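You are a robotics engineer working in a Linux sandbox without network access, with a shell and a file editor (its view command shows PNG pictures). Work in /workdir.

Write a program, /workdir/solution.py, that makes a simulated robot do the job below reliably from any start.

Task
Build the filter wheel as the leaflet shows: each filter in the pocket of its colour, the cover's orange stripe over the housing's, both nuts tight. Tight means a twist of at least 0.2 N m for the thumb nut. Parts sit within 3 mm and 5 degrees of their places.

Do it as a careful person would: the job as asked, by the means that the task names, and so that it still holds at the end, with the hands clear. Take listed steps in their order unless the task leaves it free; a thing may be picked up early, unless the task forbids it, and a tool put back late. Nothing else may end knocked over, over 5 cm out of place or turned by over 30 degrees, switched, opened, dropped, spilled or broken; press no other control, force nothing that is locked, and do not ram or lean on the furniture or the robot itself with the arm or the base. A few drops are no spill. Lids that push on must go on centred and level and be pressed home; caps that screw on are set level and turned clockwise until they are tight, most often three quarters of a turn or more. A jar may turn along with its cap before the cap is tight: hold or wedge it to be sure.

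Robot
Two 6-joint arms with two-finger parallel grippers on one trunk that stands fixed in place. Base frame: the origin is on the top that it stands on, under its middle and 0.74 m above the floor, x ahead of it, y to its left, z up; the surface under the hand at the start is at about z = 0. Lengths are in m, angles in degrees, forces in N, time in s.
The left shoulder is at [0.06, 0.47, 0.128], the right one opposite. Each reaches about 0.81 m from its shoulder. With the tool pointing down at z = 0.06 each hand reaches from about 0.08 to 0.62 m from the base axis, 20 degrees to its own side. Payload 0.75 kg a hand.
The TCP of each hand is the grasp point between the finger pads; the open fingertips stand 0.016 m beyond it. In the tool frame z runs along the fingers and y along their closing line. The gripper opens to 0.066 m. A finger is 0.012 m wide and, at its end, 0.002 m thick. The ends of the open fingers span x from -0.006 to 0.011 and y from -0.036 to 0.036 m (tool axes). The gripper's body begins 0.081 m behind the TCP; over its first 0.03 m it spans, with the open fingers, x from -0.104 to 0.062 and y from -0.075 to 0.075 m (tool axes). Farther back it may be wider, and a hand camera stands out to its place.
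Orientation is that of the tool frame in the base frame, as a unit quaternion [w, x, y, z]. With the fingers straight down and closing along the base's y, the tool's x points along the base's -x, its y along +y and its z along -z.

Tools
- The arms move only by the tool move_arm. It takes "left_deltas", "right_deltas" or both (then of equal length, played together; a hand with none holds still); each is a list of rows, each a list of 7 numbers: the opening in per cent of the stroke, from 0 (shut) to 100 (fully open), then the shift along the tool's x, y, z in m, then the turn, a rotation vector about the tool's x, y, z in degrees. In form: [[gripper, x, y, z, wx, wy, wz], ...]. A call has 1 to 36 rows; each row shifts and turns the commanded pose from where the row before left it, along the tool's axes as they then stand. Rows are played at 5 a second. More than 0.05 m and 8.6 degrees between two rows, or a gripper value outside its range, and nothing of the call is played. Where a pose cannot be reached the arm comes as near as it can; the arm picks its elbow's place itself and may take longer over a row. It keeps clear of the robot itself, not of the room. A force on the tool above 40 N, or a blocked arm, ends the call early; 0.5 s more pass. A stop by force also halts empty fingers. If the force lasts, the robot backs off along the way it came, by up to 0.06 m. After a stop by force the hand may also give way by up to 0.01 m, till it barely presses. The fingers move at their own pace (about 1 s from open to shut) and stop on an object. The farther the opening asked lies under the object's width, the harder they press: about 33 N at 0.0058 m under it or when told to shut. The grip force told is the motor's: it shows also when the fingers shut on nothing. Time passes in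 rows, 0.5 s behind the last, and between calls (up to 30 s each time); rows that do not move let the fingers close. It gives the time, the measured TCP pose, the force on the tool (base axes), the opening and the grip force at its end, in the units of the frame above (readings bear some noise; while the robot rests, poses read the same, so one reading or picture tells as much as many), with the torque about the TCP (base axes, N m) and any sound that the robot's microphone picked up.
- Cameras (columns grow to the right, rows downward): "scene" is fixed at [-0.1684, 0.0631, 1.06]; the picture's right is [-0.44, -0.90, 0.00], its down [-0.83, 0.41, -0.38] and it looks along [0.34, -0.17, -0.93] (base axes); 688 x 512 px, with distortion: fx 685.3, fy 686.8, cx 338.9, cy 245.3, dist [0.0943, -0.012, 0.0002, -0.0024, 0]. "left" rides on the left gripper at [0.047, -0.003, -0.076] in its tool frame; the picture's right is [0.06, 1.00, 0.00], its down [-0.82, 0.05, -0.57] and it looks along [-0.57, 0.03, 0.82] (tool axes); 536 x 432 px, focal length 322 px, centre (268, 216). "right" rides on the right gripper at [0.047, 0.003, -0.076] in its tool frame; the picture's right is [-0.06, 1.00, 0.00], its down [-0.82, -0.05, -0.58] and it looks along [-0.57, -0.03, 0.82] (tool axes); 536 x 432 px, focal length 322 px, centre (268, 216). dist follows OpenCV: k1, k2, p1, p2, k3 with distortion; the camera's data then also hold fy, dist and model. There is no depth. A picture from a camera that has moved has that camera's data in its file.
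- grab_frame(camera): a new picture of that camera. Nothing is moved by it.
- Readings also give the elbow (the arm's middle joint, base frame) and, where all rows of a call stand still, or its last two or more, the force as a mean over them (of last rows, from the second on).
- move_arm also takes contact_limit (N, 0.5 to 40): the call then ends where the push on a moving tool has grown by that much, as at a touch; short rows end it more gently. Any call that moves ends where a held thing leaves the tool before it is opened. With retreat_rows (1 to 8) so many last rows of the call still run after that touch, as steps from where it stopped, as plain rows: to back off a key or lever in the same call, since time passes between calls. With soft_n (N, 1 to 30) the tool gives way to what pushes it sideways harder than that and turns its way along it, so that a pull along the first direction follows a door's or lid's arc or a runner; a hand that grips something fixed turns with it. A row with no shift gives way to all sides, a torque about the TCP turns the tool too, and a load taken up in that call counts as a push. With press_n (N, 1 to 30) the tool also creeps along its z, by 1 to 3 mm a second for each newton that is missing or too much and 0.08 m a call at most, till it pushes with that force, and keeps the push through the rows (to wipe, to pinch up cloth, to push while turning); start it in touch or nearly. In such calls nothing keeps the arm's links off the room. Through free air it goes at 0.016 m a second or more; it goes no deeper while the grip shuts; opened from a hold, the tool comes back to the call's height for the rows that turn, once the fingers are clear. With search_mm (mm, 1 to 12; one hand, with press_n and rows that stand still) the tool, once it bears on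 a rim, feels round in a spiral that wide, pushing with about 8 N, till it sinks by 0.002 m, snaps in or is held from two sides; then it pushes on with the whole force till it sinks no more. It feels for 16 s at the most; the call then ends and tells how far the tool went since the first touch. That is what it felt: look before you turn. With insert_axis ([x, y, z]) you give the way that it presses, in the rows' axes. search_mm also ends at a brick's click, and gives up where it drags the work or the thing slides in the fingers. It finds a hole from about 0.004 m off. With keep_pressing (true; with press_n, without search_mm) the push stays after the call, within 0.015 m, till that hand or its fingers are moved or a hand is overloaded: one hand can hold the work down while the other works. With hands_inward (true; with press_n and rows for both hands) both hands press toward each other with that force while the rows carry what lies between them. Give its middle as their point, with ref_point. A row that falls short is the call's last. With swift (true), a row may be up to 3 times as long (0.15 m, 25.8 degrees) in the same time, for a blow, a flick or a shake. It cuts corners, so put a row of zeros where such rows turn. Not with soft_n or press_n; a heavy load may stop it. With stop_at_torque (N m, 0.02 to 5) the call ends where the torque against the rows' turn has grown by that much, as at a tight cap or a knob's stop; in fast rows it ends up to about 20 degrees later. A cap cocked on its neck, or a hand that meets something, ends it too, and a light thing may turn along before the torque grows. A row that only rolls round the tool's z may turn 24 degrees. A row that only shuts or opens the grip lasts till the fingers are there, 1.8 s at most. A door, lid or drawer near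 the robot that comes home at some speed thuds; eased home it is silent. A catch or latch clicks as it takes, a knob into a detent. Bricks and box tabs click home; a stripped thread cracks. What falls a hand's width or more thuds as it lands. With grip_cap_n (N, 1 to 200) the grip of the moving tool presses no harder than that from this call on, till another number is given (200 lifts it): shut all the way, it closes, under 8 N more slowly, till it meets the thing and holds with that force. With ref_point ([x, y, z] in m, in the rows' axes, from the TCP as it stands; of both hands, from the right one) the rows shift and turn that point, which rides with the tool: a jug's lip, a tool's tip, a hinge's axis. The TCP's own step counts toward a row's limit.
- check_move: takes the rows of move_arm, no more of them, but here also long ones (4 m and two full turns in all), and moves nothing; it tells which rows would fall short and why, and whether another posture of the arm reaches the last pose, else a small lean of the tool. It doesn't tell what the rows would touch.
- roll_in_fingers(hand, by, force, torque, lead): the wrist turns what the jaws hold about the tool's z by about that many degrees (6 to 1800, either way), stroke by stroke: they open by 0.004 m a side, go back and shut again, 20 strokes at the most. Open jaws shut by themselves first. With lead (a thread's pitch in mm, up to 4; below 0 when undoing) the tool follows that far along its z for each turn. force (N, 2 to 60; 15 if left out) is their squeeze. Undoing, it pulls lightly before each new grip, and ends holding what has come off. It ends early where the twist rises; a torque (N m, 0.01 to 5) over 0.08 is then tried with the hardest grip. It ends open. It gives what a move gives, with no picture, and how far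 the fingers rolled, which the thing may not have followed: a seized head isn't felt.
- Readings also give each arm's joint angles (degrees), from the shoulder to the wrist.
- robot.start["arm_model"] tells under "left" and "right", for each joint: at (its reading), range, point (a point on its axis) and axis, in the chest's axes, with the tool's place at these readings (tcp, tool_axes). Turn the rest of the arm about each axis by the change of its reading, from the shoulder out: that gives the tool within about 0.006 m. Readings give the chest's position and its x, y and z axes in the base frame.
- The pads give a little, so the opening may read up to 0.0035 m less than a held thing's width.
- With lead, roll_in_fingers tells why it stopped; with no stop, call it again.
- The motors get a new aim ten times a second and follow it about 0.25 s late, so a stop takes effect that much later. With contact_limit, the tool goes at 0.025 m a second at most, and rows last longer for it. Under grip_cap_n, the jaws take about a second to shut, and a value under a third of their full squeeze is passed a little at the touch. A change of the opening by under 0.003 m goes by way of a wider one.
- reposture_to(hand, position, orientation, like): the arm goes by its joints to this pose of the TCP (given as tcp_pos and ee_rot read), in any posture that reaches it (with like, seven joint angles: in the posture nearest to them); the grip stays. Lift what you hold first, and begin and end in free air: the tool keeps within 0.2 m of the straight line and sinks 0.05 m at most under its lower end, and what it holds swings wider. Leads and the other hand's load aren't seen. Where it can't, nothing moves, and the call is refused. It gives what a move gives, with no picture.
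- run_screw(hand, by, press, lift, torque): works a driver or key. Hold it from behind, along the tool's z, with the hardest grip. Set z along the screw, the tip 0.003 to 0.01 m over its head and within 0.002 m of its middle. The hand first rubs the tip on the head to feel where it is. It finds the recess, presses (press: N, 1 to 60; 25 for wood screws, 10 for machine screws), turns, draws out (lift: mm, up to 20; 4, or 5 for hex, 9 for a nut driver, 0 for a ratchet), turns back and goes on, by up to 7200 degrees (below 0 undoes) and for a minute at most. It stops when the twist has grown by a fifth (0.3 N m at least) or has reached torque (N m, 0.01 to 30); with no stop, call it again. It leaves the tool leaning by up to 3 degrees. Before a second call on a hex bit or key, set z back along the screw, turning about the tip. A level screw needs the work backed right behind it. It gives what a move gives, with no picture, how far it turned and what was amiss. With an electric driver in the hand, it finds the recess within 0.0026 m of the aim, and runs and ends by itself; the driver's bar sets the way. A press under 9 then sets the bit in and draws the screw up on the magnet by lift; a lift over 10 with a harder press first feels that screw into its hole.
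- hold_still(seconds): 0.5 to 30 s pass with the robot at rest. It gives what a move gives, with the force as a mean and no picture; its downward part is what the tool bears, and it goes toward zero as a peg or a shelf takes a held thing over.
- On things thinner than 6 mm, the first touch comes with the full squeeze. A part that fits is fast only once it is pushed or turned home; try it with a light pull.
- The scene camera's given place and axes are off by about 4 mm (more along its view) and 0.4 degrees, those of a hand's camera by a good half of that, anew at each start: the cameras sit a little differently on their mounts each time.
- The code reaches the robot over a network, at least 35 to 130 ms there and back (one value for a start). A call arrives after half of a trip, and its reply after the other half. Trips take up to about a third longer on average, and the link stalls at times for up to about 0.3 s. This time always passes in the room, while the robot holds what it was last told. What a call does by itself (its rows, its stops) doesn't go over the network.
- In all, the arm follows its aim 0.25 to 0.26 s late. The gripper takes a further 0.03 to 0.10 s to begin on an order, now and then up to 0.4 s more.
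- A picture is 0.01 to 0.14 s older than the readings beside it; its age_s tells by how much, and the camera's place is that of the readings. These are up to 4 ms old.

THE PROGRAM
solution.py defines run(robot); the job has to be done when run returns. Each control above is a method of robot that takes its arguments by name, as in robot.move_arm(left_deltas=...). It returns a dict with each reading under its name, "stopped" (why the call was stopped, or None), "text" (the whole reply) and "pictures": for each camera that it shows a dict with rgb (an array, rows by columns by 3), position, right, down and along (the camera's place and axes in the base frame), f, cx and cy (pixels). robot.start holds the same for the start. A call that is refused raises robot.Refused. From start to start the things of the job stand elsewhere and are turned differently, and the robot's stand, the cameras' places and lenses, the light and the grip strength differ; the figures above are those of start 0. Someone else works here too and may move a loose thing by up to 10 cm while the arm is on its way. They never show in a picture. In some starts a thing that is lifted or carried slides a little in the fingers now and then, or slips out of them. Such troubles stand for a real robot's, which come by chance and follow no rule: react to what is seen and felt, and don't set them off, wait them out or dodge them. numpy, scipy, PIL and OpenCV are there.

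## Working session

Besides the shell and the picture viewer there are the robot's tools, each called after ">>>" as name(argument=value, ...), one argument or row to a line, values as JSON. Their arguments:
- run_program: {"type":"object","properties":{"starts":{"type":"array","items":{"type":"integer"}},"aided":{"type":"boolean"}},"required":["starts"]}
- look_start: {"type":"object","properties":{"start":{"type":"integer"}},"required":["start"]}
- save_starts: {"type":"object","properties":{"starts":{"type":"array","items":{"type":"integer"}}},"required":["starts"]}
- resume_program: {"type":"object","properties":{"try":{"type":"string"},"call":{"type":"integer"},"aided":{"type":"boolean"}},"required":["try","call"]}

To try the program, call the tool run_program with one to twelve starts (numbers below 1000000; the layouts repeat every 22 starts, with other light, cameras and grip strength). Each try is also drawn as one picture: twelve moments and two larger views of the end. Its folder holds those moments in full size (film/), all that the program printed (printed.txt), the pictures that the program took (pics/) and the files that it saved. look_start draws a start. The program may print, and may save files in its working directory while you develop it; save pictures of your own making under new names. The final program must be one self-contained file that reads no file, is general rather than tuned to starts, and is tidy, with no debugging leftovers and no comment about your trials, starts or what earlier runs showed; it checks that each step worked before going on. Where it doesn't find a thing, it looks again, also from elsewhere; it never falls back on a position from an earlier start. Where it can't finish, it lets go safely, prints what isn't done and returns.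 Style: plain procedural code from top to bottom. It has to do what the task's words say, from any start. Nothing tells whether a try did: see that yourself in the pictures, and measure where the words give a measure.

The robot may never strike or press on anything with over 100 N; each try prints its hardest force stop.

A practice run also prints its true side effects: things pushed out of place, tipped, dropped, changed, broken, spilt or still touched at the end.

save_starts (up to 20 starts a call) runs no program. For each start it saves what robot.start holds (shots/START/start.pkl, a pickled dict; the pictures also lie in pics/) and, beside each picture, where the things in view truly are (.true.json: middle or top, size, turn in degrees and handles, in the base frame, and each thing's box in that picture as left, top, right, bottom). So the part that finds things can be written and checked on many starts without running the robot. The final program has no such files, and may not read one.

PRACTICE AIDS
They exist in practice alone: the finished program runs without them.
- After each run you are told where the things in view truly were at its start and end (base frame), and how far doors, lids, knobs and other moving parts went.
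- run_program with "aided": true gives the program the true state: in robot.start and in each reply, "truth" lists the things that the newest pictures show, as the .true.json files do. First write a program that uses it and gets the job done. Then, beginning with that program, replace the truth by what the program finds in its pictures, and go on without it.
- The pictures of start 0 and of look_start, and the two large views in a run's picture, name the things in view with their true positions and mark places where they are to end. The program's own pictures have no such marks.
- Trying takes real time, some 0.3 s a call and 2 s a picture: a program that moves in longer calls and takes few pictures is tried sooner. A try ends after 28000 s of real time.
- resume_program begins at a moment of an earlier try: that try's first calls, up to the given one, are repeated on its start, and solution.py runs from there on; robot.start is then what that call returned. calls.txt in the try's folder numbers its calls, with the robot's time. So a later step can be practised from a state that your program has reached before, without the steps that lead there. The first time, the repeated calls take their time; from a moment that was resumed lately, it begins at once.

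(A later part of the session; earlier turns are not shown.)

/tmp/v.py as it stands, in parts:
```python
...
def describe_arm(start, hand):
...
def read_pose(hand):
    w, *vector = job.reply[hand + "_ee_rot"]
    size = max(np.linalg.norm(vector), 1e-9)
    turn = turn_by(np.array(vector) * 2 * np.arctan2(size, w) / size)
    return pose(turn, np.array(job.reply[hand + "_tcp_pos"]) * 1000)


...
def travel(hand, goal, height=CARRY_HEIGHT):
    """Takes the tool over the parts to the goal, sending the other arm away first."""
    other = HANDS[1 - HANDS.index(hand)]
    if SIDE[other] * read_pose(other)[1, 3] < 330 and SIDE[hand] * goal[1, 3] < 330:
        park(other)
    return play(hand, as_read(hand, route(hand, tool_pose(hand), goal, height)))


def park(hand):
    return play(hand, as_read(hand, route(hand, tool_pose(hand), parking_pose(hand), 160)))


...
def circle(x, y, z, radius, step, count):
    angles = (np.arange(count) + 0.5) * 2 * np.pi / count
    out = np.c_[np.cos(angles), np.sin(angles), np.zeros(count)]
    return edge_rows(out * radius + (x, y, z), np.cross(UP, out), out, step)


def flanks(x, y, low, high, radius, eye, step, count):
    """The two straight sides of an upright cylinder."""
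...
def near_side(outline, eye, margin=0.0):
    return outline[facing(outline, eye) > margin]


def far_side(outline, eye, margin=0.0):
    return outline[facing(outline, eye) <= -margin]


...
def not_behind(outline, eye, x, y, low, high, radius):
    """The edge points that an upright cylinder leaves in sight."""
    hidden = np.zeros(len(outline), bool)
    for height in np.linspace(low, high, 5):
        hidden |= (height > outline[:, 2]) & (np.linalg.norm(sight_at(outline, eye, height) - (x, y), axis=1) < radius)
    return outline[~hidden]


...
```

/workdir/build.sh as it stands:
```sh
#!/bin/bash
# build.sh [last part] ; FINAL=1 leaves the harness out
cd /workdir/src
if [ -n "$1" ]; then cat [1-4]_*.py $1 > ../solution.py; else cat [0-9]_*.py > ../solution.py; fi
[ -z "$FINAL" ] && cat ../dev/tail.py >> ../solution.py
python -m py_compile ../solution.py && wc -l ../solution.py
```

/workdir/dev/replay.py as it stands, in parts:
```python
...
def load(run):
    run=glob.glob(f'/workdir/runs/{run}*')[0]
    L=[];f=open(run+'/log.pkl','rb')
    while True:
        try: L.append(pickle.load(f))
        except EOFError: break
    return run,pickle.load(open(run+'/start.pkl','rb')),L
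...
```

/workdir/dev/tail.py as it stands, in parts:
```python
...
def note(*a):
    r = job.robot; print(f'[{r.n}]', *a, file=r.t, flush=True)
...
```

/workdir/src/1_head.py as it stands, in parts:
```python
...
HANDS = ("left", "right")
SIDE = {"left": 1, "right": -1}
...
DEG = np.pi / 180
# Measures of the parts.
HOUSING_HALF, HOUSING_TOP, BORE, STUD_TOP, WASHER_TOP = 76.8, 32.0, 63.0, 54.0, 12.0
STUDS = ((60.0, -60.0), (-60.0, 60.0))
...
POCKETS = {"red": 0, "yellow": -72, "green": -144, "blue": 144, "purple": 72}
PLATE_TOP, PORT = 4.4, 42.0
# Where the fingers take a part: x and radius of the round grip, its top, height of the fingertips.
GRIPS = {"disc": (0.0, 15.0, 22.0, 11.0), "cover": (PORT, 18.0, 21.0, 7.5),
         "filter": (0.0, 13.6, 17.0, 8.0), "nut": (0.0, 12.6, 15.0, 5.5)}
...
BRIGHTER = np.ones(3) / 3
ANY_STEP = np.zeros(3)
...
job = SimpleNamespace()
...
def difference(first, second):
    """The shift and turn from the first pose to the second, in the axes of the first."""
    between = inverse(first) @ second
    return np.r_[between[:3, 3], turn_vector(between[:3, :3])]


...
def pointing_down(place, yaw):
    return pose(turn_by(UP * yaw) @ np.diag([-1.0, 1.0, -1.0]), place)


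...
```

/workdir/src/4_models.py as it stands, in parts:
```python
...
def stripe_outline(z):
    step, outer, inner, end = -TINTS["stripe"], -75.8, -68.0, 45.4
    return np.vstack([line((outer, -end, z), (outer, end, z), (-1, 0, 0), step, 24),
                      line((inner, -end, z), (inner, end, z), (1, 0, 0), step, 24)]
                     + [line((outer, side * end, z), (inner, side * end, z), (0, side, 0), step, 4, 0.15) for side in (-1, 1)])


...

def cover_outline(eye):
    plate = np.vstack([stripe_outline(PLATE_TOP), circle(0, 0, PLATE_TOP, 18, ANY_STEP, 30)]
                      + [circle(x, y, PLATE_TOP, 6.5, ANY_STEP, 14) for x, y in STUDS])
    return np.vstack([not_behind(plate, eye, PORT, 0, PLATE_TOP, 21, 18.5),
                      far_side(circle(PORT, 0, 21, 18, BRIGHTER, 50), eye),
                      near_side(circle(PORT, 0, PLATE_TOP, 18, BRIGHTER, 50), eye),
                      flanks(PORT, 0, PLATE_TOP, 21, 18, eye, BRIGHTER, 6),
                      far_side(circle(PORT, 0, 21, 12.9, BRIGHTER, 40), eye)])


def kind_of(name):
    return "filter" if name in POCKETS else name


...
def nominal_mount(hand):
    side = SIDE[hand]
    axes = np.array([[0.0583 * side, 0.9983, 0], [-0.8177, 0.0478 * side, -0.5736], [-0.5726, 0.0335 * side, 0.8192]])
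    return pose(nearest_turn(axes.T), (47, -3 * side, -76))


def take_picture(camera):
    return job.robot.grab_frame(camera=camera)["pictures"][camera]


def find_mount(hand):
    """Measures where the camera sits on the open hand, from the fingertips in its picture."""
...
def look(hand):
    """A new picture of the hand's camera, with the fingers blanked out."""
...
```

```bash
cd /workdir; cat src/x_base.py; echo -------; cat src/x_exp.py; echo -------; cat dev/tail.py; echo ------; cat dev/replay.py; cat dev/mont.py
```

```text
def begin(robot):
    job.robot, job.reply = robot, robot.start
    job.arms = {hand: describe_arm(robot.start, hand) for hand in HANDS}
    job.errors = np.zeros(15)
    job.doubt = np.diag(np.r_[np.tile([0.7, 0.7, 0.7, 2, 2, 2], 2) * DEG, 8, 8, 0.7 * DEG]) ** 2
    for hand in HANDS:
        job.arms[hand].aim = read_pose(hand)

def truth(name,k=0):
    t=[t for t in job.robot.start['truth'] if name in t['name']][k]
    return level(t['centre'][0]*1000,t['centre'][1]*1000,0,(t['yaw']+90)*DEG)

def see_housing(hand,yaw,z,first=False):
    H=housing_pose()
    travel(hand,pointing_down(H[:3,3]+(0,0,z),yaw))
    v=look(hand)
    s=shift_to_edges(v,H,housing_outline,50,(-4,-2,0,2,4)) if first else H
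    f=fit(v,s,housing_outline,(10,10,3,3))
    W=learn_offsets(hand,f,True); note('housing',W[:3,3],housing_pose()[:3,3],job.errors[:12]/DEG)
    return W

def pick(hand,name,P,yaw,off=2.5):
    gx,r,top,tips=GRIPS[kind_of(name)];model=model_of(name);arm=job.arms[hand]
    arm.opening=2*r+16
    def grasp(P): return pointing_down(apply(P,(gx,0,tips+FINGERTIP)),yaw)@level(-off,0)
    travel(hand,raised(grasp(P),70))
    v=look(hand);f=fit(v,shift_to_edges(v,P,model,40,(-3,0,3)),model,(10,5,1,5),expected=P)
    P=f.pose
    settle(hand,raised(grasp(P),25),1.5)
    v=look(hand);f=fit(v,P,model,(3,2,1,2));P=f.pose
    settle(hand,raised(grasp(P),25),0.5)
    shift_up(hand,grasp(P)[2,3]-tool_pose(hand)[2,3],contact_limit=15)
    note('at grasp',difference(grasp(P),tool_pose(hand))[:3])
    set_opening(hand,0);note('opening',read_opening(hand),job.reply[hand+'_finger_force'],difference(grasp(P),tool_pose(hand))[:3])
    v=look(hand);f=fit(v,P,model,(3,2,1,2));held=inverse(tool_pose(hand))@f.pose;note('held',held[:3,3])
    shift_up(hand,70,10)
    v=look(hand);f=fit(v,tool_pose(hand)@held,model,(2,2,2,2));held=inverse(tool_pose(hand))@f.pose;note('held',held[:3,3],tool_pose(hand)[:3,3])
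    return held


def hull(name,P):
    k=kind_of(name)
    if k=='cover': return apply(P,np.vstack([circle(PORT,0,z,18,ANY_STEP,40)[:,:3] for z in (0,21)]))
    return apply(P,np.vstack([circle(0,0,z,OUTER_RADIUS[k],ANY_STEP,60)[:,:3] for z in (0,9.1 if k=='disc' else GRIPS[k][2])]))

def upright(name,held,yaw):
    if kind_of(name) in ('filter','nut'):
        now=pointing_down((0,0,0),yaw)@held
        return held@level(0,0,0,-yaw_of(now))
    return held

def place(hand,name,held,seat,gap,target,tp,err=(0,0),past=4):
    model=model_of(name)
    travel(hand,raised(seat,gap+15)@inverse(held),125)
    settle(hand,raised(seat,gap)@inverse(held),1.0)
    v=look(hand);f=fit(v,tool_pose(hand)@held,model,(2,2,2,2));held=inverse(tool_pose(hand))@f.pose;note('held',held[:3,3])
    blank_out(v,project(v,hull(name,f.pose)))
    f=fit(v,tp,target,(1.5,1.5,.4,.6),reaches=(5,3,2,2));seat=f.pose@inverse(tp)@seat
    settle(hand,raised(seat,gap)@level(*err)@inverse(held),.7)
    ok=shift_up(hand,-gap-past,3,contact_limit=18)
    d=difference(seat,tool_pose(hand)@held);note('down',ok,d[:3],d[3:]/DEG,job.reply[hand+'_force'])
    v=look(hand);f=fit(v,tool_pose(hand)@held,model,(2,2,2,2));d=difference(seat,f.pose);note('seen',d[:3],d[3:]/DEG)
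    return seat

def leave(hand,name,seat,target,tp):
    set_opening(hand,2*GRIPS[kind_of(name)][1]+12)
    job.arms[hand].aim=read_pose(hand)
    shift_up(hand,70,10)
    v=look(hand);f=fit(v,seat,model_of(name),(3,5,2,3));g=fit(v,tp,target,(1.5,1.5,.4,.6),reaches=(5,3,2,2));d=difference(g.pose@inverse(tp)@seat,f.pose);note('result',name,d[:3],d[3:]/DEG)

def run(robot):
    begin(robot)
    job.errors[12:]=227,21,0
    for hand in HANDS:
        park(hand);note(find_mount(hand),difference(nominal_mount(hand),job.arms[hand].mount))
    for hand in ('right','left'):
        see_housing(hand,0,150,True)
        see_housing(hand,-90*DEG*SIDE[hand],130)
        see_housing(hand,0,90)
    hand='right';C=truth('cover')
    for a,z in ((180,150),(180,90),(135,100),(90,100),(0,110),(-45,100)):
        G=pointing_down(C[:3,3]+(0,0,z),yaw_of(C)+a*DEG)
        if within_reach(hand,G):
            travel(hand,G);v=look(hand);fit(v,shift_to_edges(v,C,cover_outline,30,(-2,0,2)),cover_outline,(5,1,.5,3),expected=C)
    held=pick(hand,'cover',C,yaw_of(C)+180*DEG)
    H=housing_pose();seat=place(hand,'cover',held,raised(H,HOUSING_TOP),30,shell_outline,H);leave(hand,'cover',seat,shell_outline,H)
    hand='left'
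    for a,z in ((0,150),(180,150),(-45,110),(135,110)):
        G=pointing_down(H[:3,3]+(0,0,z),a*DEG)
        if within_reach(hand,G):
            travel(hand,G);v=look(hand);fit(v,raised(H,32),cover_outline,(2,1,.5,1))
    for a in (-45,-135,45):
        travel(hand,pointing_down(apply(H,(*STUDS[1],85)),a*DEG));v=look(hand);fit(v,H,shell_outline,(2,1,.5,1))
    held=upright('nut',pick(hand,'nut',truth('nut',1),0,0),-45*DEG)
    seat=H@level(*STUDS[1],54)
    travel(hand,raised(seat,25)@inverse(held),125)
    settle(hand,raised(seat,6)@inverse(held),.5)
    note('hover')
-------
def begin(robot):
    job.robot, job.reply = robot, robot.start
    job.arms = {hand: describe_arm(robot.start, hand) for hand in HANDS}
    job.errors = np.zeros(15)
    job.doubt = np.diag(np.r_[np.tile([0.7, 0.7, 0.7, 2, 2, 2], 2) * DEG, 8, 8, 0.7 * DEG]) ** 2
    for hand in HANDS:
        job.arms[hand].aim = read_pose(hand)

def truth(name,k=0):
    t=[t for t in job.robot.start['truth'] if name in t['name']][k]
    return level(t['centre'][0]*1000,t['centre'][1]*1000,0,(t['yaw']+90)*DEG)

def see_housing(hand,yaw,z,first=False):
    H=housing_pose()
    travel(hand,pointing_down(H[:3,3]+(0,0,z),yaw))
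    v=look(hand)
    s=shift_to_edges(v,H,housing_outline,50,(-4,-2,0,2,4)) if first else H
    f=fit(v,s,housing_outline,(10,10,3,3))
    W=learn_offsets(hand,f,True); note('housing',W[:3,3],housing_pose()[:3,3],job.errors[:12]/DEG)
    return W

def pick(hand,name,P,yaw,off=2.5):
    gx,r,top,tips=GRIPS[kind_of(name)];model=model_of(name);arm=job.arms[hand]
    arm.opening=2*r+16
    def grasp(P): return pointing_down(apply(P,(gx,0,tips+FINGERTIP)),yaw)@level(-off,0)
    travel(hand,raised(grasp(P),70))
    v=look(hand);f=fit(v,shift_to_edges(v,P,model,40,(-3,0,3)),model,(10,5,1,5),expected=P)
    P=f.pose
    settle(hand,raised(grasp(P),25),1.5)
    v=look(hand);f=fit(v,P,model,(3,2,1,2));P=f.pose
    settle(hand,raised(grasp(P),25),0.5)
    shift_up(hand,grasp(P)[2,3]-tool_pose(hand)[2,3],contact_limit=15)
    note('at grasp',difference(grasp(P),tool_pose(hand))[:3])
    set_opening(hand,0);note('opening',read_opening(hand),job.reply[hand+'_finger_force'],difference(grasp(P),tool_pose(hand))[:3])
    v=look(hand);f=fit(v,P,model,(3,2,1,2));held=inverse(tool_pose(hand))@f.pose;note('held',held[:3,3])
    shift_up(hand,70,10)
    v=look(hand);f=fit(v,tool_pose(hand)@held,model,(2,2,2,2));held=inverse(tool_pose(hand))@f.pose;note('held',held[:3,3],tool_pose(hand)[:3,3])
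    return held


def hull(name,P):
    k=kind_of(name)
    if k=='cover': return apply(P,np.vstack([circle(PORT,0,z,18,ANY_STEP,40)[:,:3] for z in (0,21)]))
    return apply(P,np.vstack([circle(0,0,z,OUTER_RADIUS[k],ANY_STEP,60)[:,:3] for z in (0,9.1 if k=='disc' else GRIPS[k][2])]))

def upright(name,held,yaw):
    if kind_of(name) in ('filter','nut'):
        now=pointing_down((0,0,0),yaw)@held
        return held@level(0,0,0,-yaw_of(now))
    return held

def place(hand,name,held,seat,gap,target,tp,err=(0,0),past=4):
    model=model_of(name)
    travel(hand,raised(seat,gap+15)@inverse(held),125)
    settle(hand,raised(seat,gap)@inverse(held),1.0)
    v=look(hand);f=fit(v,tool_pose(hand)@held,model,(2,2,2,2));held=inverse(tool_pose(hand))@f.pose;note('held',held[:3,3])
    blank_out(v,project(v,hull(name,f.pose)))
    f=fit(v,tp,target,(1.5,1.5,.4,.6),reaches=(5,3,2,2));seat=f.pose@inverse(tp)@seat
    settle(hand,raised(seat,gap)@level(*err)@inverse(held),.7)
    ok=shift_up(hand,-gap-past,3,contact_limit=18)
    d=difference(seat,tool_pose(hand)@held);note('down',ok,d[:3],d[3:]/DEG,job.reply[hand+'_force'])
    v=look(hand);f=fit(v,tool_pose(hand)@held,model,(2,2,2,2));d=difference(seat,f.pose);note('seen',d[:3],d[3:]/DEG)
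    return seat

def leave(hand,name,seat,target,tp):
    set_opening(hand,2*GRIPS[kind_of(name)][1]+12)
    job.arms[hand].aim=read_pose(hand)
    shift_up(hand,70,10)
    v=look(hand);f=fit(v,seat,model_of(name),(3,5,2,3));g=fit(v,tp,target,(1.5,1.5,.4,.6),reaches=(5,3,2,2));d=difference(g.pose@inverse(tp)@seat,f.pose);note('result',name,d[:3],d[3:]/DEG)

def run(robot):
    begin(robot)
    job.errors[12:]=227,21,0
    for hand in HANDS:
        park(hand);note(find_mount(hand),difference(nominal_mount(hand),job.arms[hand].mount))
    for hand in ('right','left'):
        see_housing(hand,0,150,True)
        see_housing(hand,-90*DEG*SIDE[hand],130)
        see_housing(hand,0,90)
    hand='right';C=truth('cover')
    for a,z in ((180,150),(180,90),(135,100),(90,100),(0,110),(-45,100)):
        G=pointing_down(C[:3,3]+(0,0,z),yaw_of(C)+a*DEG)
        if within_reach(hand,G):
            travel(hand,G);v=look(hand);fit(v,shift_to_edges(v,C,cover_outline,30,(-2,0,2)),cover_outline,(5,1,.5,3),expected=C)
    held=pick(hand,'cover',C,yaw_of(C)+180*DEG)
    H=housing_pose();seat=place(hand,'cover',held,raised(H,HOUSING_TOP),30,shell_outline,H);leave(hand,'cover',seat,shell_outline,H)
    hand='left'
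    for a,z in ((0,150),(180,150),(-45,110),(135,110)):
        G=pointing_down(H[:3,3]+(0,0,z),a*DEG)
        if within_reach(hand,G):
            travel(hand,G);v=look(hand);fit(v,raised(H,32),cover_outline,(2,1,.5,1))
    for a in (-45,-135,45):
        travel(hand,pointing_down(apply(H,(*STUDS[1],85)),a*DEG));v=look(hand);fit(v,H,shell_outline,(2,1,.5,1))
    held=upright('nut',pick(hand,'nut',truth('nut',1),0,0),-45*DEG)
    seat=H@level(*STUDS[1],54)
    travel(hand,raised(seat,25)@inverse(held),125)
    settle(hand,raised(seat,6)@inverse(held),.5)
    note('hover')
    arm=job.arms[hand]
    def st(tag,pic=False):
        d=difference(seat,tool_pose(hand)@held);note(tag,job.reply['clock'],d[:3],f'tilt {tilt_of(tool_pose(hand))/DEG:.1f} q6 {read_angles(hand)[5]/DEG:.1f} lag {difference(read_pose(hand),arm.aim)[5]/DEG:.1f}',job.reply[hand+'_force'],job.reply[hand+'_torque'],'op',round(read_opening(hand),1),'aim dz',(job.arms[hand].aim-read_pose(hand))[2,3].round(1))
        if pic:
            v=look(hand);f=fit(v,tool_pose(hand)@held,nut_outline,(2,3,2,2));d=difference(seat,f.pose);note('   seen',d[:3],round(f.share,2),'in tool',(inverse(tool_pose(hand))@f.pose)[:3,3])
    def roll(deg,step,lead=0,**kw):
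        n=int(np.ceil(abs(deg)/step));row=[100*arm.opening/STROKE,0,0,lead*deg/360/n/1000,0,0,deg/n]
        job.reply=robot.move_arm(**{hand+'_deltas':[row]*n},**kw)
        arm.aim=arm.aim@level(0,0,lead*deg/360,deg*DEG)
        if job.reply['stopped']: arm.aim=arm.aim@level(0,0,0,difference(arm.aim,read_pose(hand))[5])
    shift_up(hand,-18,3);st('down',True)
    for k in range(9):
        set_opening(hand,36);st('opened')
        roll(read_angles(hand)[5]/DEG-150,20);st('back',True)
        set_opening(hand,0);st('shut')
        for j in range(2):
            roll(150,10,1.0,stop_at_torque=.15);st('turn')
            if job.reply['stopped']: break
        if job.reply['stopped']: break
    for j in range(8):
        roll(4,2);st('more')
    set_opening(hand,36);st('opened',True)
    shift_up(hand,50,10)
    v=look(hand);f=fit(v,raised(seat,-16),nut_outline,(2,5,2,2));d=difference(seat,f.pose);note('   seen',d[:3],d[3:]/DEG,f.share)
-------


# ======================= development harness =======================
import pickle as _pk, os as _os, time as _time, traceback as _tb
np.set_printoptions(precision=2, suppress=True, linewidth=200)
_LOG = []
class _Proxy:
    def __init__(s, robot):
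        s._r = robot; s.start = robot.start; s.Refused = robot.Refused; s.n = 0; s.last = robot.start
        s.old = []
        if robot.start['clock'] > 0:
            import glob
            run, n = open('/workdir/dev/resume.txt').read().split(); run = glob.glob(f'/workdir/runs/{run}*')[0]
            s.start = _pk.load(open(run + '/start.pkl', 'rb')); f = open(run + '/log.pkl', 'rb'); s.old = [_pk.load(f) for _ in range(int(n))]
        _pk.dump(s.start, open('start.pkl', 'wb')); s.f = open('log.pkl', 'wb'); s.t = open('trace.txt', 'w')
    def __getattr__(s, name):
        def call(**kw):
            try:
                if s.n < len(s.old):
                    assert s.old[s.n][0] == name, ('diverged', s.n, name, s.old[s.n][0])
                    r = s.old[s.n][2]
                    if isinstance(r, str): raise s.Refused(r)
                else: r = getattr(s._r, name)(**kw)
            except s.Refused as e:
                s.n += 1; _pk.dump((name, kw, str(e)), s.f); s.f.flush(); note('REFUSED', name, str(e)[:300]); raise
            s.n += 1; _pk.dump((name, kw, r), s.f); s.f.flush()
            if 'truth' in r and r['truth']: s.truth = r['truth']
            if r.get('stopped') or name not in ('move_arm', 'grab_frame', 'check_move') or 'out of reach' in r['text'] and name != 'check_move':
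                note('   >', name, r.get('stopped'), '|', ' / '.join(l for l in r['text'].split('\n') if not l.startswith(('left_', 'right_', 'chest', 'left joints', 'right joints')))[:400])
            return r
        return call
def note(*a):
    r = job.robot; print(f'[{r.n}]', *a, file=r.t, flush=True)
_fit0 = fit
DRAW = {}
def fit(view, frame, model, leeway, expected=None, reaches=(8, 5, 3, 2, 2)):
    f = _fit0(view, frame, model, leeway, expected, reaches)
    import sys
    who = sys._getframe(1).f_code.co_name
    d = difference(frame if expected is None else expected, f.pose)
    if hasattr(job, 'robot'):
        note('  fit', who, f'n={f.count} share={f.share:.2f}', 'at', f.pose[:3, 3], f'yaw={yaw_of(f.pose)/DEG:.1f} tilt={tilt_of(f.pose)/DEG:.1f}', 'moved', d[:3], d[3:] / DEG, 'sd', np.sqrt(np.diag(f.covariance))[:3])
        if DRAW.get('on'): DRAW.setdefault('fits', []).append((job.robot.n, who, view.image, view.free.copy(), _draw_points(view, f.pose, model))); DRAW.setdefault('raw', []).append((job.robot.n, who, SimpleNamespace(**vars(view)), f.pose))
    return f
def _draw_points(view, frame, model):
    o, px, nr = in_picture(view, frame, model)
    if len(o) == 0: return px, np.zeros(0)
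    t, s = find_edges(view, px, nr, o[:, 9:], 2)
    return px, np.where(s > 2.5, np.abs(((t - px) * nr).sum(1)), -1)
_settle0 = settle
def settle(hand, goal, tolerance=0.4):
    n = job.robot.n; ok = _settle0(hand, goal, tolerance); d = difference(goal, tool_pose(hand))
    note('  settle', hand, ok, 'calls', job.robot.n - n, 'goal', goal[:3, 3], 'miss', d[:3], d[3:] / DEG)
    return ok
_run0 = run
def run(robot):
    try: _run0(robot if type(robot).__name__ == 'Fake' else _Proxy(robot))
    except Exception: print(_tb.format_exc()); note(_tb.format_exc())
    print('calls', job.robot.n, 'clock', job.reply.get('clock'), 'cpu', round(_time.process_time(), 1))
------
"""replay.py RUN [solution file] : re-runs a solution against a logged run; draws the fits into view/fits"""
import sys, pickle, os, numpy as np, cv2, importlib.util, glob
def load(run):
    run=glob.glob(f'/workdir/runs/{run}*')[0]
    L=[];f=open(run+'/log.pkl','rb')
    while True:
        try: L.append(pickle.load(f))
        except EOFError: break
    return run,pickle.load(open(run+'/start.pkl','rb')),L
class Done(BaseException): pass
class Fake:
    class Refused(Exception): pass
    def __init__(s,start,L,stop): s.start=start;s.L=L;s.n=0;s.t=open('/tmp/trace.txt','w');s.stop=stop;s.truth=start.get('truth')
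    def __getattr__(s,name):
        def call(**kw):
            if s.n>=min(len(s.L),s.stop) or s.L[s.n][0]!=name: print('replay ends at',s.n,name); raise Done
            r=s.L[s.n][2];s.n+=1
            if isinstance(r,str): raise s.Refused(r)
            if r.get('truth'): s.truth=r['truth']
            return r
        return call
def follow(run,path):
    """replays even when the number of settle moves differs"""
    run,start,L=load(run);m=module(path);m.DRAW['on']=True
    class Fake_(Fake):
        def __getattr__(s,name):
            def call(**kw):
                if s.n>=len(s.L): raise Done
                if name=='grab_frame':
                    while s.L[s.n][0]!='grab_frame': m.job.reply=s.L[s.n][2]; s.n+=1
                elif s.L[s.n][0]=='grab_frame': return m.job.reply
                s.n+=1;return s.L[s.n-1][2]
            return call
    Fake_.__name__='Fake';f=Fake_(start,L,10**9)
    def settle(hand,goal,tolerance=0):
        while f.L[f.n][0]=='move_arm' and len(list(f.L[f.n][1].values())[0])==6 and 'contact_limit' not in f.L[f.n][1]: m.job.reply=f.L[f.n][2];f.n+=1
        return True
    m.settle=settle
    try: m.run(f)
    except Done: pass
    return m
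def module(path):
    spec=importlib.util.spec_from_file_location('sol',path);m=importlib.util.module_from_spec(spec);spec.loader.exec_module(m);return m
def replay(run,path=None,stop=10**9):
    run,start,L=load(run);m=module(path or run+'/solution.py');m.DRAW['on']=True
    try: m.run(Fake(start,L,stop))
    except Done: pass
    return m
def drawfit(f,s=2,gam=.65):
    n,who,img,free,(px,res)=f
    im=cv2.resize((255*(np.clip(img,0,255)[...,::-1]/255)**gam*(.7+.3*free[...,None])).astype(np.uint8),None,fx=s,fy=s,interpolation=cv2.INTER_CUBIC)
    for p,r in zip(px,res): cv2.circle(im,tuple(int(a) for a in np.round(((p+.5)*s-.5)*8)),11,(255,80,0) if r<0 else (0,220,0) if r<.9 else (0,0,255),-1,cv2.LINE_AA,3)
    cv2.putText(im,f'{n} {who}',(8,30),0,1,(0,0,255),2);return im
def sheet(ims,out='/workdir/view/a.png',cols=3,w=660):
    ims=[cv2.resize(i,(w,int(w*432/536)),interpolation=cv2.INTER_AREA) for i in ims]
    while len(ims)%cols: ims.append(ims[0]*0)
    cv2.imwrite(out,np.vstack([np.hstack(ims[i:i+cols]) for i in range(0,len(ims),cols)]))
if __name__=='__main__':
    want=[int(a) for a in sys.argv[2:] if a.isdigit()];path=[a for a in sys.argv[2:] if a.endswith('.py')]
    m=replay(sys.argv[1],path[0] if path else None,max(want) if want else 10**9)
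    ims=[drawfit(f) for f in m.DRAW.get('fits',[]) if f[0] in want]
    if ims: sheet(ims,cols=min(3,len(ims)) if len(ims)!=4 else 2,w=660 if len(ims)>4 or len(ims)==3 else 900)
import sys, numpy as np, cv2, os
def mont(files,out,cols=3,scale=1.0,rot=True,crop=None):
    ims=[]
    for f in files:
        im=cv2.imread(f) if isinstance(f,str) else f
        if crop: im=im[crop[1]:crop[3],crop[0]:crop[2]]
        if rot and isinstance(f,str) and 'scene' not in f: im=im[::-1,::-1].copy()
        if ims: im=cv2.resize(im,(ims[0].shape[1],ims[0].shape[0]),interpolation=cv2.INTER_CUBIC)
        else: im=cv2.resize(im,None,fx=scale,fy=scale,interpolation=cv2.INTER_CUBIC)
        if isinstance(f,str): cv2.putText(im,os.path.basename(f)[:-4],(4,16),0,0.5,(0,0,255),1)
        ims.append(im)
    while len(ims)%cols: ims.append(np.zeros_like(ims[0]))
    cv2.imwrite(out,np.vstack([np.hstack(ims[i:i+cols]) for i in range(0,len(ims),cols)]))
if __name__=='__main__':
    mont(sys.argv[4:],sys.argv[1],int(sys.argv[2]),float(sys.argv[3]))
```

```bash
cd /workdir; ls runs runs/* | head -80; ls shots/0 shots/0/pics; cat shots/0/pics/000_scene.true.json | head -c 3000
```

```text
runs:
002_start1
004_start0
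005_start0
006_start0
007_start0
008_start0
009_start0
010_start0
011_start0
012_start0
013_start0
014_start0

runs/002_start1:
pics

runs/004_start0:
calls.txt
film
film.png
log.pkl
pics
printed.txt
solution.py

runs/005_start0:
calls.txt
film
film.png
log.pkl
pics
printed.txt
solution.py

runs/006_start0:
calls.txt
film
film.png
log.pkl
pics
printed.txt
solution.py

runs/007_start0:
calls.txt
film
film.png
log.pkl
pics
printed.txt
solution.py

runs/008_start0:
calls.txt
film
film.png
pics
printed.txt
solution.py

runs/009_start0:
calls.txt
film
film.png
log.pkl
pics
printed.txt
solution.py
start.pkl
trace.txt

runs/010_start0:
calls.txt
film
film.png
log.pkl
pics
printed.txt
solution.py
shots/0:
pics
start.pkl

shots/0/pics:
000_left.json
000_left.png
000_left.true.json
000_right.json
000_right.png
000_right.true.json
000_scene.json
000_scene.png
000_scene.true.json
{"time_s": 0.0, "things": [{"name": "filter disc", "centre": [0.29, 0.213, 0.012], "size": [0.121, 0.121, 0.023], "yaw": -83.0, "tilt": 0, "foot_top_z": [0.0, 0.023], "box": [82, 250, 162, 325]}, {"name": "red filter", "centre": [0.338, -0.104, 0.009], "size": [0.028, 0.028, 0.017], "yaw": 142.0, "tilt": 0, "foot_top_z": [0.0, 0.017], "box": [282, 175, 299, 194]}, {"name": "yellow filter", "centre": [0.156, -0.155, 0.009], "size": [0.028, 0.028, 0.017], "yaw": 135.0, "tilt": 0, "foot_top_z": [0.0, 0.017], "box": [357, 253, 374, 272]}, {"name": "green filter", "centre": [0.092, 0.298, 0.009], "size": [0.028, 0.028, 0.017], "yaw": -122.0, "tilt": 0, "foot_top_z": [0.0, 0.017], "box": [99, 415, 122, 437]}, {"name": "blue filter", "centre": [0.073, -0.139, 0.009], "size": [0.028, 0.028, 0.017], "yaw": 7.0, "tilt": 0, "foot_top_z": [0.0, 0.017], "box": [371, 301, 389, 315]}, {"name": "purple filter", "centre": [0.087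, 0.173, 0.009], "size": [0.028, 0.028, 0.017], "yaw": 139.0, "tilt": 0, "foot_top_z": [0.0, 0.017], "box": [182, 380, 203, 400]}, {"name": "clear cover", "centre": [0.263, -0.341, 0.011], "size": [0.154, 0.154, 0.021], "yaw": 157.0, "tilt": 0, "foot_top_z": [0.0, 0.021], "box": [385, 127, 483, 211]}, {"name": "thumb nut", "centre": [0.015, 0.09, 0.008], "size": [0.026, 0.026, 0.015], "yaw": -22.0, "tilt": 0, "foot_top_z": [0.0, 0.015], "box": [253, 399, 271, 418]}, {"name": "thumb nut", "centre": [0.145, 0.182, 0.008], "size": [0.026, 0.026, 0.015], "yaw": -180.0, "tilt": 0, "foot_top_z": [0.0, 0.015], "box": [164, 350, 181, 368]}, {"name": "leaflet", "centre": [0.523, -0.057, 0.133], "size": [0.42, 0.193, 0.265], "yaw": -85.0, "tilt": 0, "foot_top_z": [0.0, 0.265], "box": [37, -26, 352, 210]}]}
```

View /workdir/start0/pics/000_scene.png

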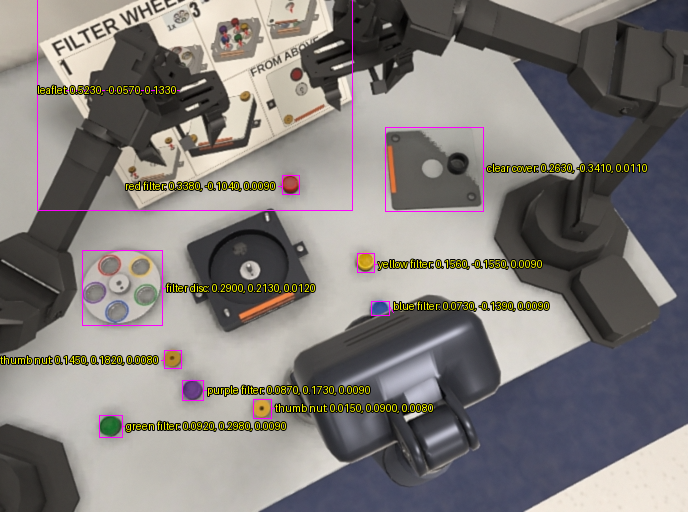

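```bash
cd /workdir; python - <<'E'
import json,glob,numpy as np
for s in range(22):
    T={}
    for c in ('scene','left','right'):
        for t in json.load(open(f'shots/{s}/pics/000_{c}.true.json'))['things']:
            T[(t['name'],tuple(t['centre']))]=t
    out=[]
    for k in sorted(T):
        t=T[k];n=t['name'].replace(' filter','').replace('filter ','').replace('thumb ','').replace('clear ','')
        out.append(f"{n[:4]}({t['centre'][0]*1000:.0f},{t['centre'][1]*1000:.0f}"+(f",{(t['yaw']+90+180)%360-180:.0f}" if n in('disc','cover','leaflet') else '')+')')
    print(s,' '.join(out))
E
python dev/mont.py view/a.png 4 0.72 $(for s in 1 2 3 4 5 6 7 8 9 10 11 12; do echo shots/$s/pics/000_scene.png; done)
```

```text
0 blue(73,-139) cove(263,-341,-113) disc(290,213,7) gree(92,298) leaf(523,-57,5) purp(87,173) red(338,-104) nut(15,90) nut(145,182) yell(156,-155)
1 blue(161,-208) cove(326,-265,96) disc(320,191,-10) gree(246,323) purp(36,191) red(127,-357) nut(168,5) nut(186,53) yell(320,-442)
2 blue(232,-384) cove(366,-224,-73) disc(481,321,35) gree(252,182) leaf(629,-38,-7) purp(390,196) red(98,-320) nut(141,132) nut(334,199) yell(218,-135)
3 blue(120,-109) cove(342,-356,-2) disc(287,159,163) gree(199,356) leaf(571,-48,-2) purp(65,141) red(89,-326) nut(85,47) nut(224,286) yell(306,-196)
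4 blue(182,-160) cove(370,-203,-1) disc(215,210,44) gree(205,417) leaf(621,154,-15) purp(247,355) red(336,243) nut(379,360) nut(421,290) yell(104,37)
5 blue(105,-353) cove(364,-356,-175) disc(379,121,-177) gree(164,207) purp(268,243) red(114,-155) nut(166,83) nut(237,179) yell(111,-272)
6 blue(354,-145) cove(315,-316,-73) disc(342,146,105) gree(90,200) leaf(600,-69,0) purp(473,259) red(177,-364) nut(155,-66) nut(155,316) yell(93,-72)
7 blue(271,-421) cove(323,-201,23) disc(416,85,14) gree(297,205) leaf(625,-25,3) purp(172,373) red(87,-301) nut(167,31) nut(387,273) yell(159,-167)
8 blue(277,-272) cove(401,-192,90) disc(300,182,-32) gree(20,99) leaf(619,66,-3) purp(416,7) red(236,-342) nut(82,18) nut(327,309) yell(55,-175)
9 blue(64,-186) cove(323,-226,61) disc(334,160,-72) gree(195,214) leaf(613,-43,7) purp(224,280) red(188,-427) nut(278,287) nut(334,321) yell(134,-363)
10 blue(104,-290) cove(339,-368,49) disc(363,110,-65) gree(250,339) leaf(593,-68,-2) purp(210,230) red(381,-57) nut(132,9) nut(225,117) yell(174,-170)
11 blue(31,-197) cove(306,-317,144) disc(339,166,-52) gree(344,365) leaf(555,-56,-4) purp(202,271) red(36,-254) nut(64,172) nut(96,252) yell(127,-280)
12 blue(97,-102) cove(318,-199,-81) disc(331,170,14) gree(402,293) leaf(569,-58,-15) purp(179,210) red(149,-154) nut(76,260) nut(162,298) yell(150,-332)
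13 blue(94,-107) cove(368,-176,89) disc(289,195,145) gree(398,330) leaf(579,6,-5) purp(245,-213) red(285,-335) nut(80,181) nut(162,255) yell(111,-204)
14 blue(198,-298) cove(336,-229,96) disc(224,220,-83) gree(73,216) leaf(567,115,-10) purp(375,247) red(219,-368) nut(46,147) nut(113,71) yell(103,-340)
15 blue(172,-295) cove(374,-260,-105) disc(340,188,-158) gree(178,181) leaf(619,61,2) purp(123,262) red(107,-270) nut(105,-9) nut(109,68) yell(226,-147)
16 blue(214,-147) cove(368,-371,-134) disc(104,236,-28) gree(388,144) leaf(604,-13,-18) purp(360,374) red(295,-198) nut(205,404) nut(274,274) yell(176,-244)
17 blue(179,-366) cove(219,-180,63) disc(260,221,-24) gree(294,361) leaf(564,-61,18) purp(-3,200) red(76,-167) nut(69,185) nut(343,405) yell(267,-378)
18 blue(83,-58) cove(384,-318,103) disc(312,162,120) gree(161,226) leaf(587,16,0) purp(159,137) red(251,-370) nut(28,121) nut(303,300) yell(330,-125)
19 blue(172,-180) cove(377,-234,-165) disc(318,177,13) gree(445,265) purp(384,-31) red(143,-96) nut(58,150) nut(304,331) yell(136,-336)
20 blue(35,-192) cove(370,-270,34) disc(380,135,72) gree(229,279) leaf(629,40,-9) purp(243,116) red(121,-44) nut(101,64) nut(171,81) yell(110,-338)
21 blue(193,-144) cove(361,-302,122) disc(69,219,153) leaf(622,67,3) purp(417,312) red(291,-446) nut(285,227) nut(332,93) yell(101,-182)
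```

View /workdir/view/a.png

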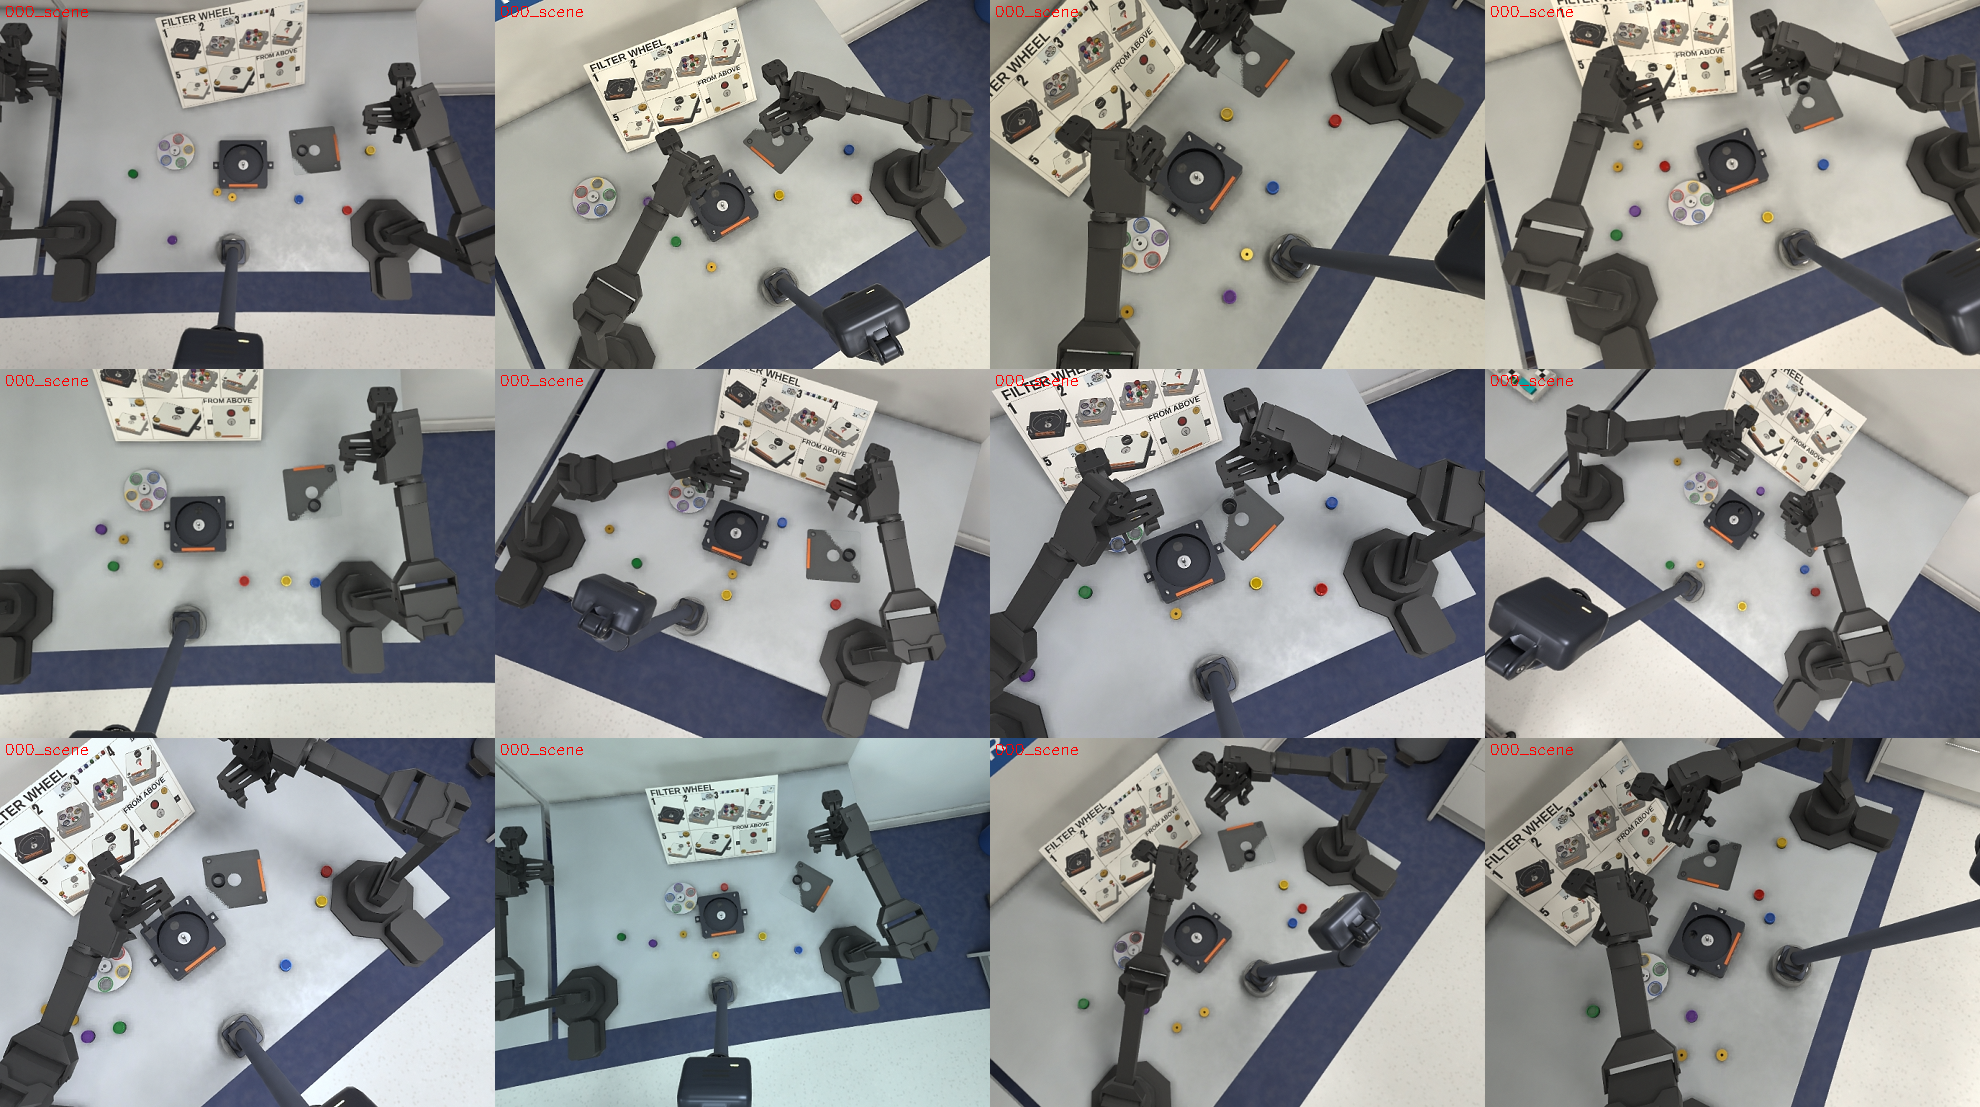

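```bash
cd /workdir; python - <<'E'
import re
p='src/1_head.py';s=open(p).read()
s=s.replace("76.8, 32.0, 63.0, 54.0, 12.0","76.8, 32.0, 63.0, 53.0, 12.0").replace("PLATE_TOP, PORT = 4.4, 42.0","PLATE_TOP, PORT = 5.6, 42.0")
s=s.replace('"cover": (PORT, 18.0, 21.0, 7.5)','"cover": (PORT, 17.8, 21.1, 9.0)')
open(p,'w').write(s)
p='src/4_models.py';s=open(p).read()
a=s.index("def cover_outline");b=s.index("def kind_of")
s=s[:a]+'''def cover_outline(eye):
    bushings = [circle(x, y, PLATE_TOP, radius, sign * BRIGHTER, 14)
                for x, y in STUDS for radius, sign in ((8.37, 1), (4.65, -1))]
    plate = np.vstack([stripe_outline(PLATE_TOP), *bushings])
    rim, bore = circle(PORT, 0, 21.1, 17.8, ANY_STEP, 50), circle(PORT, 0, 21.1, 12.64, ANY_STEP, 40)
    return np.vstack([not_behind(plate, eye, PORT, 0, PLATE_TOP, 21, 18.5), near_side(rim, eye), bore,
                      far_side(circle(PORT, 0, 21.1, 17.8, BRIGHTER, 50), eye),
                      near_side(circle(PORT, 0, PLATE_TOP, 17.8, BRIGHTER, 50), eye),
                      flanks(PORT, 0, PLATE_TOP, 21, 17.8, eye, BRIGHTER, 6)])


'''+s[b:]
s=s.replace("-75.8, -68.0, 45.4","-75.65, -67.9, 45.2")
open(p,'w').write(s)
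E
cat > src/x_scan.py <<'E'
def begin(robot):
    job.robot, job.reply = robot, robot.start
    job.arms = {hand: describe_arm(robot.start, hand) for hand in HANDS}
    job.errors = np.zeros(15)
    for hand in HANDS:
        job.arms[hand].aim = read_pose(hand)

def run(robot):
    begin(robot)
    for hand in HANDS:
        note(park(hand))
    for hand in HANDS:
        note(find_mount(hand),difference(nominal_mount(hand),job.arms[hand].mount))
    take_picture('scene')
    for hand in HANDS:
        for x,y,yaw in ((300,270,0),(200,100,0),(170,100,-170),(150,250,180)):
            note(travel(hand,pointing_down((x,y*SIDE[hand],260),yaw*SIDE[hand]*DEG)))
            look(hand)
        park(hand)
E
./build.sh x_scan.py
```

```text
731 ../solution.py
```

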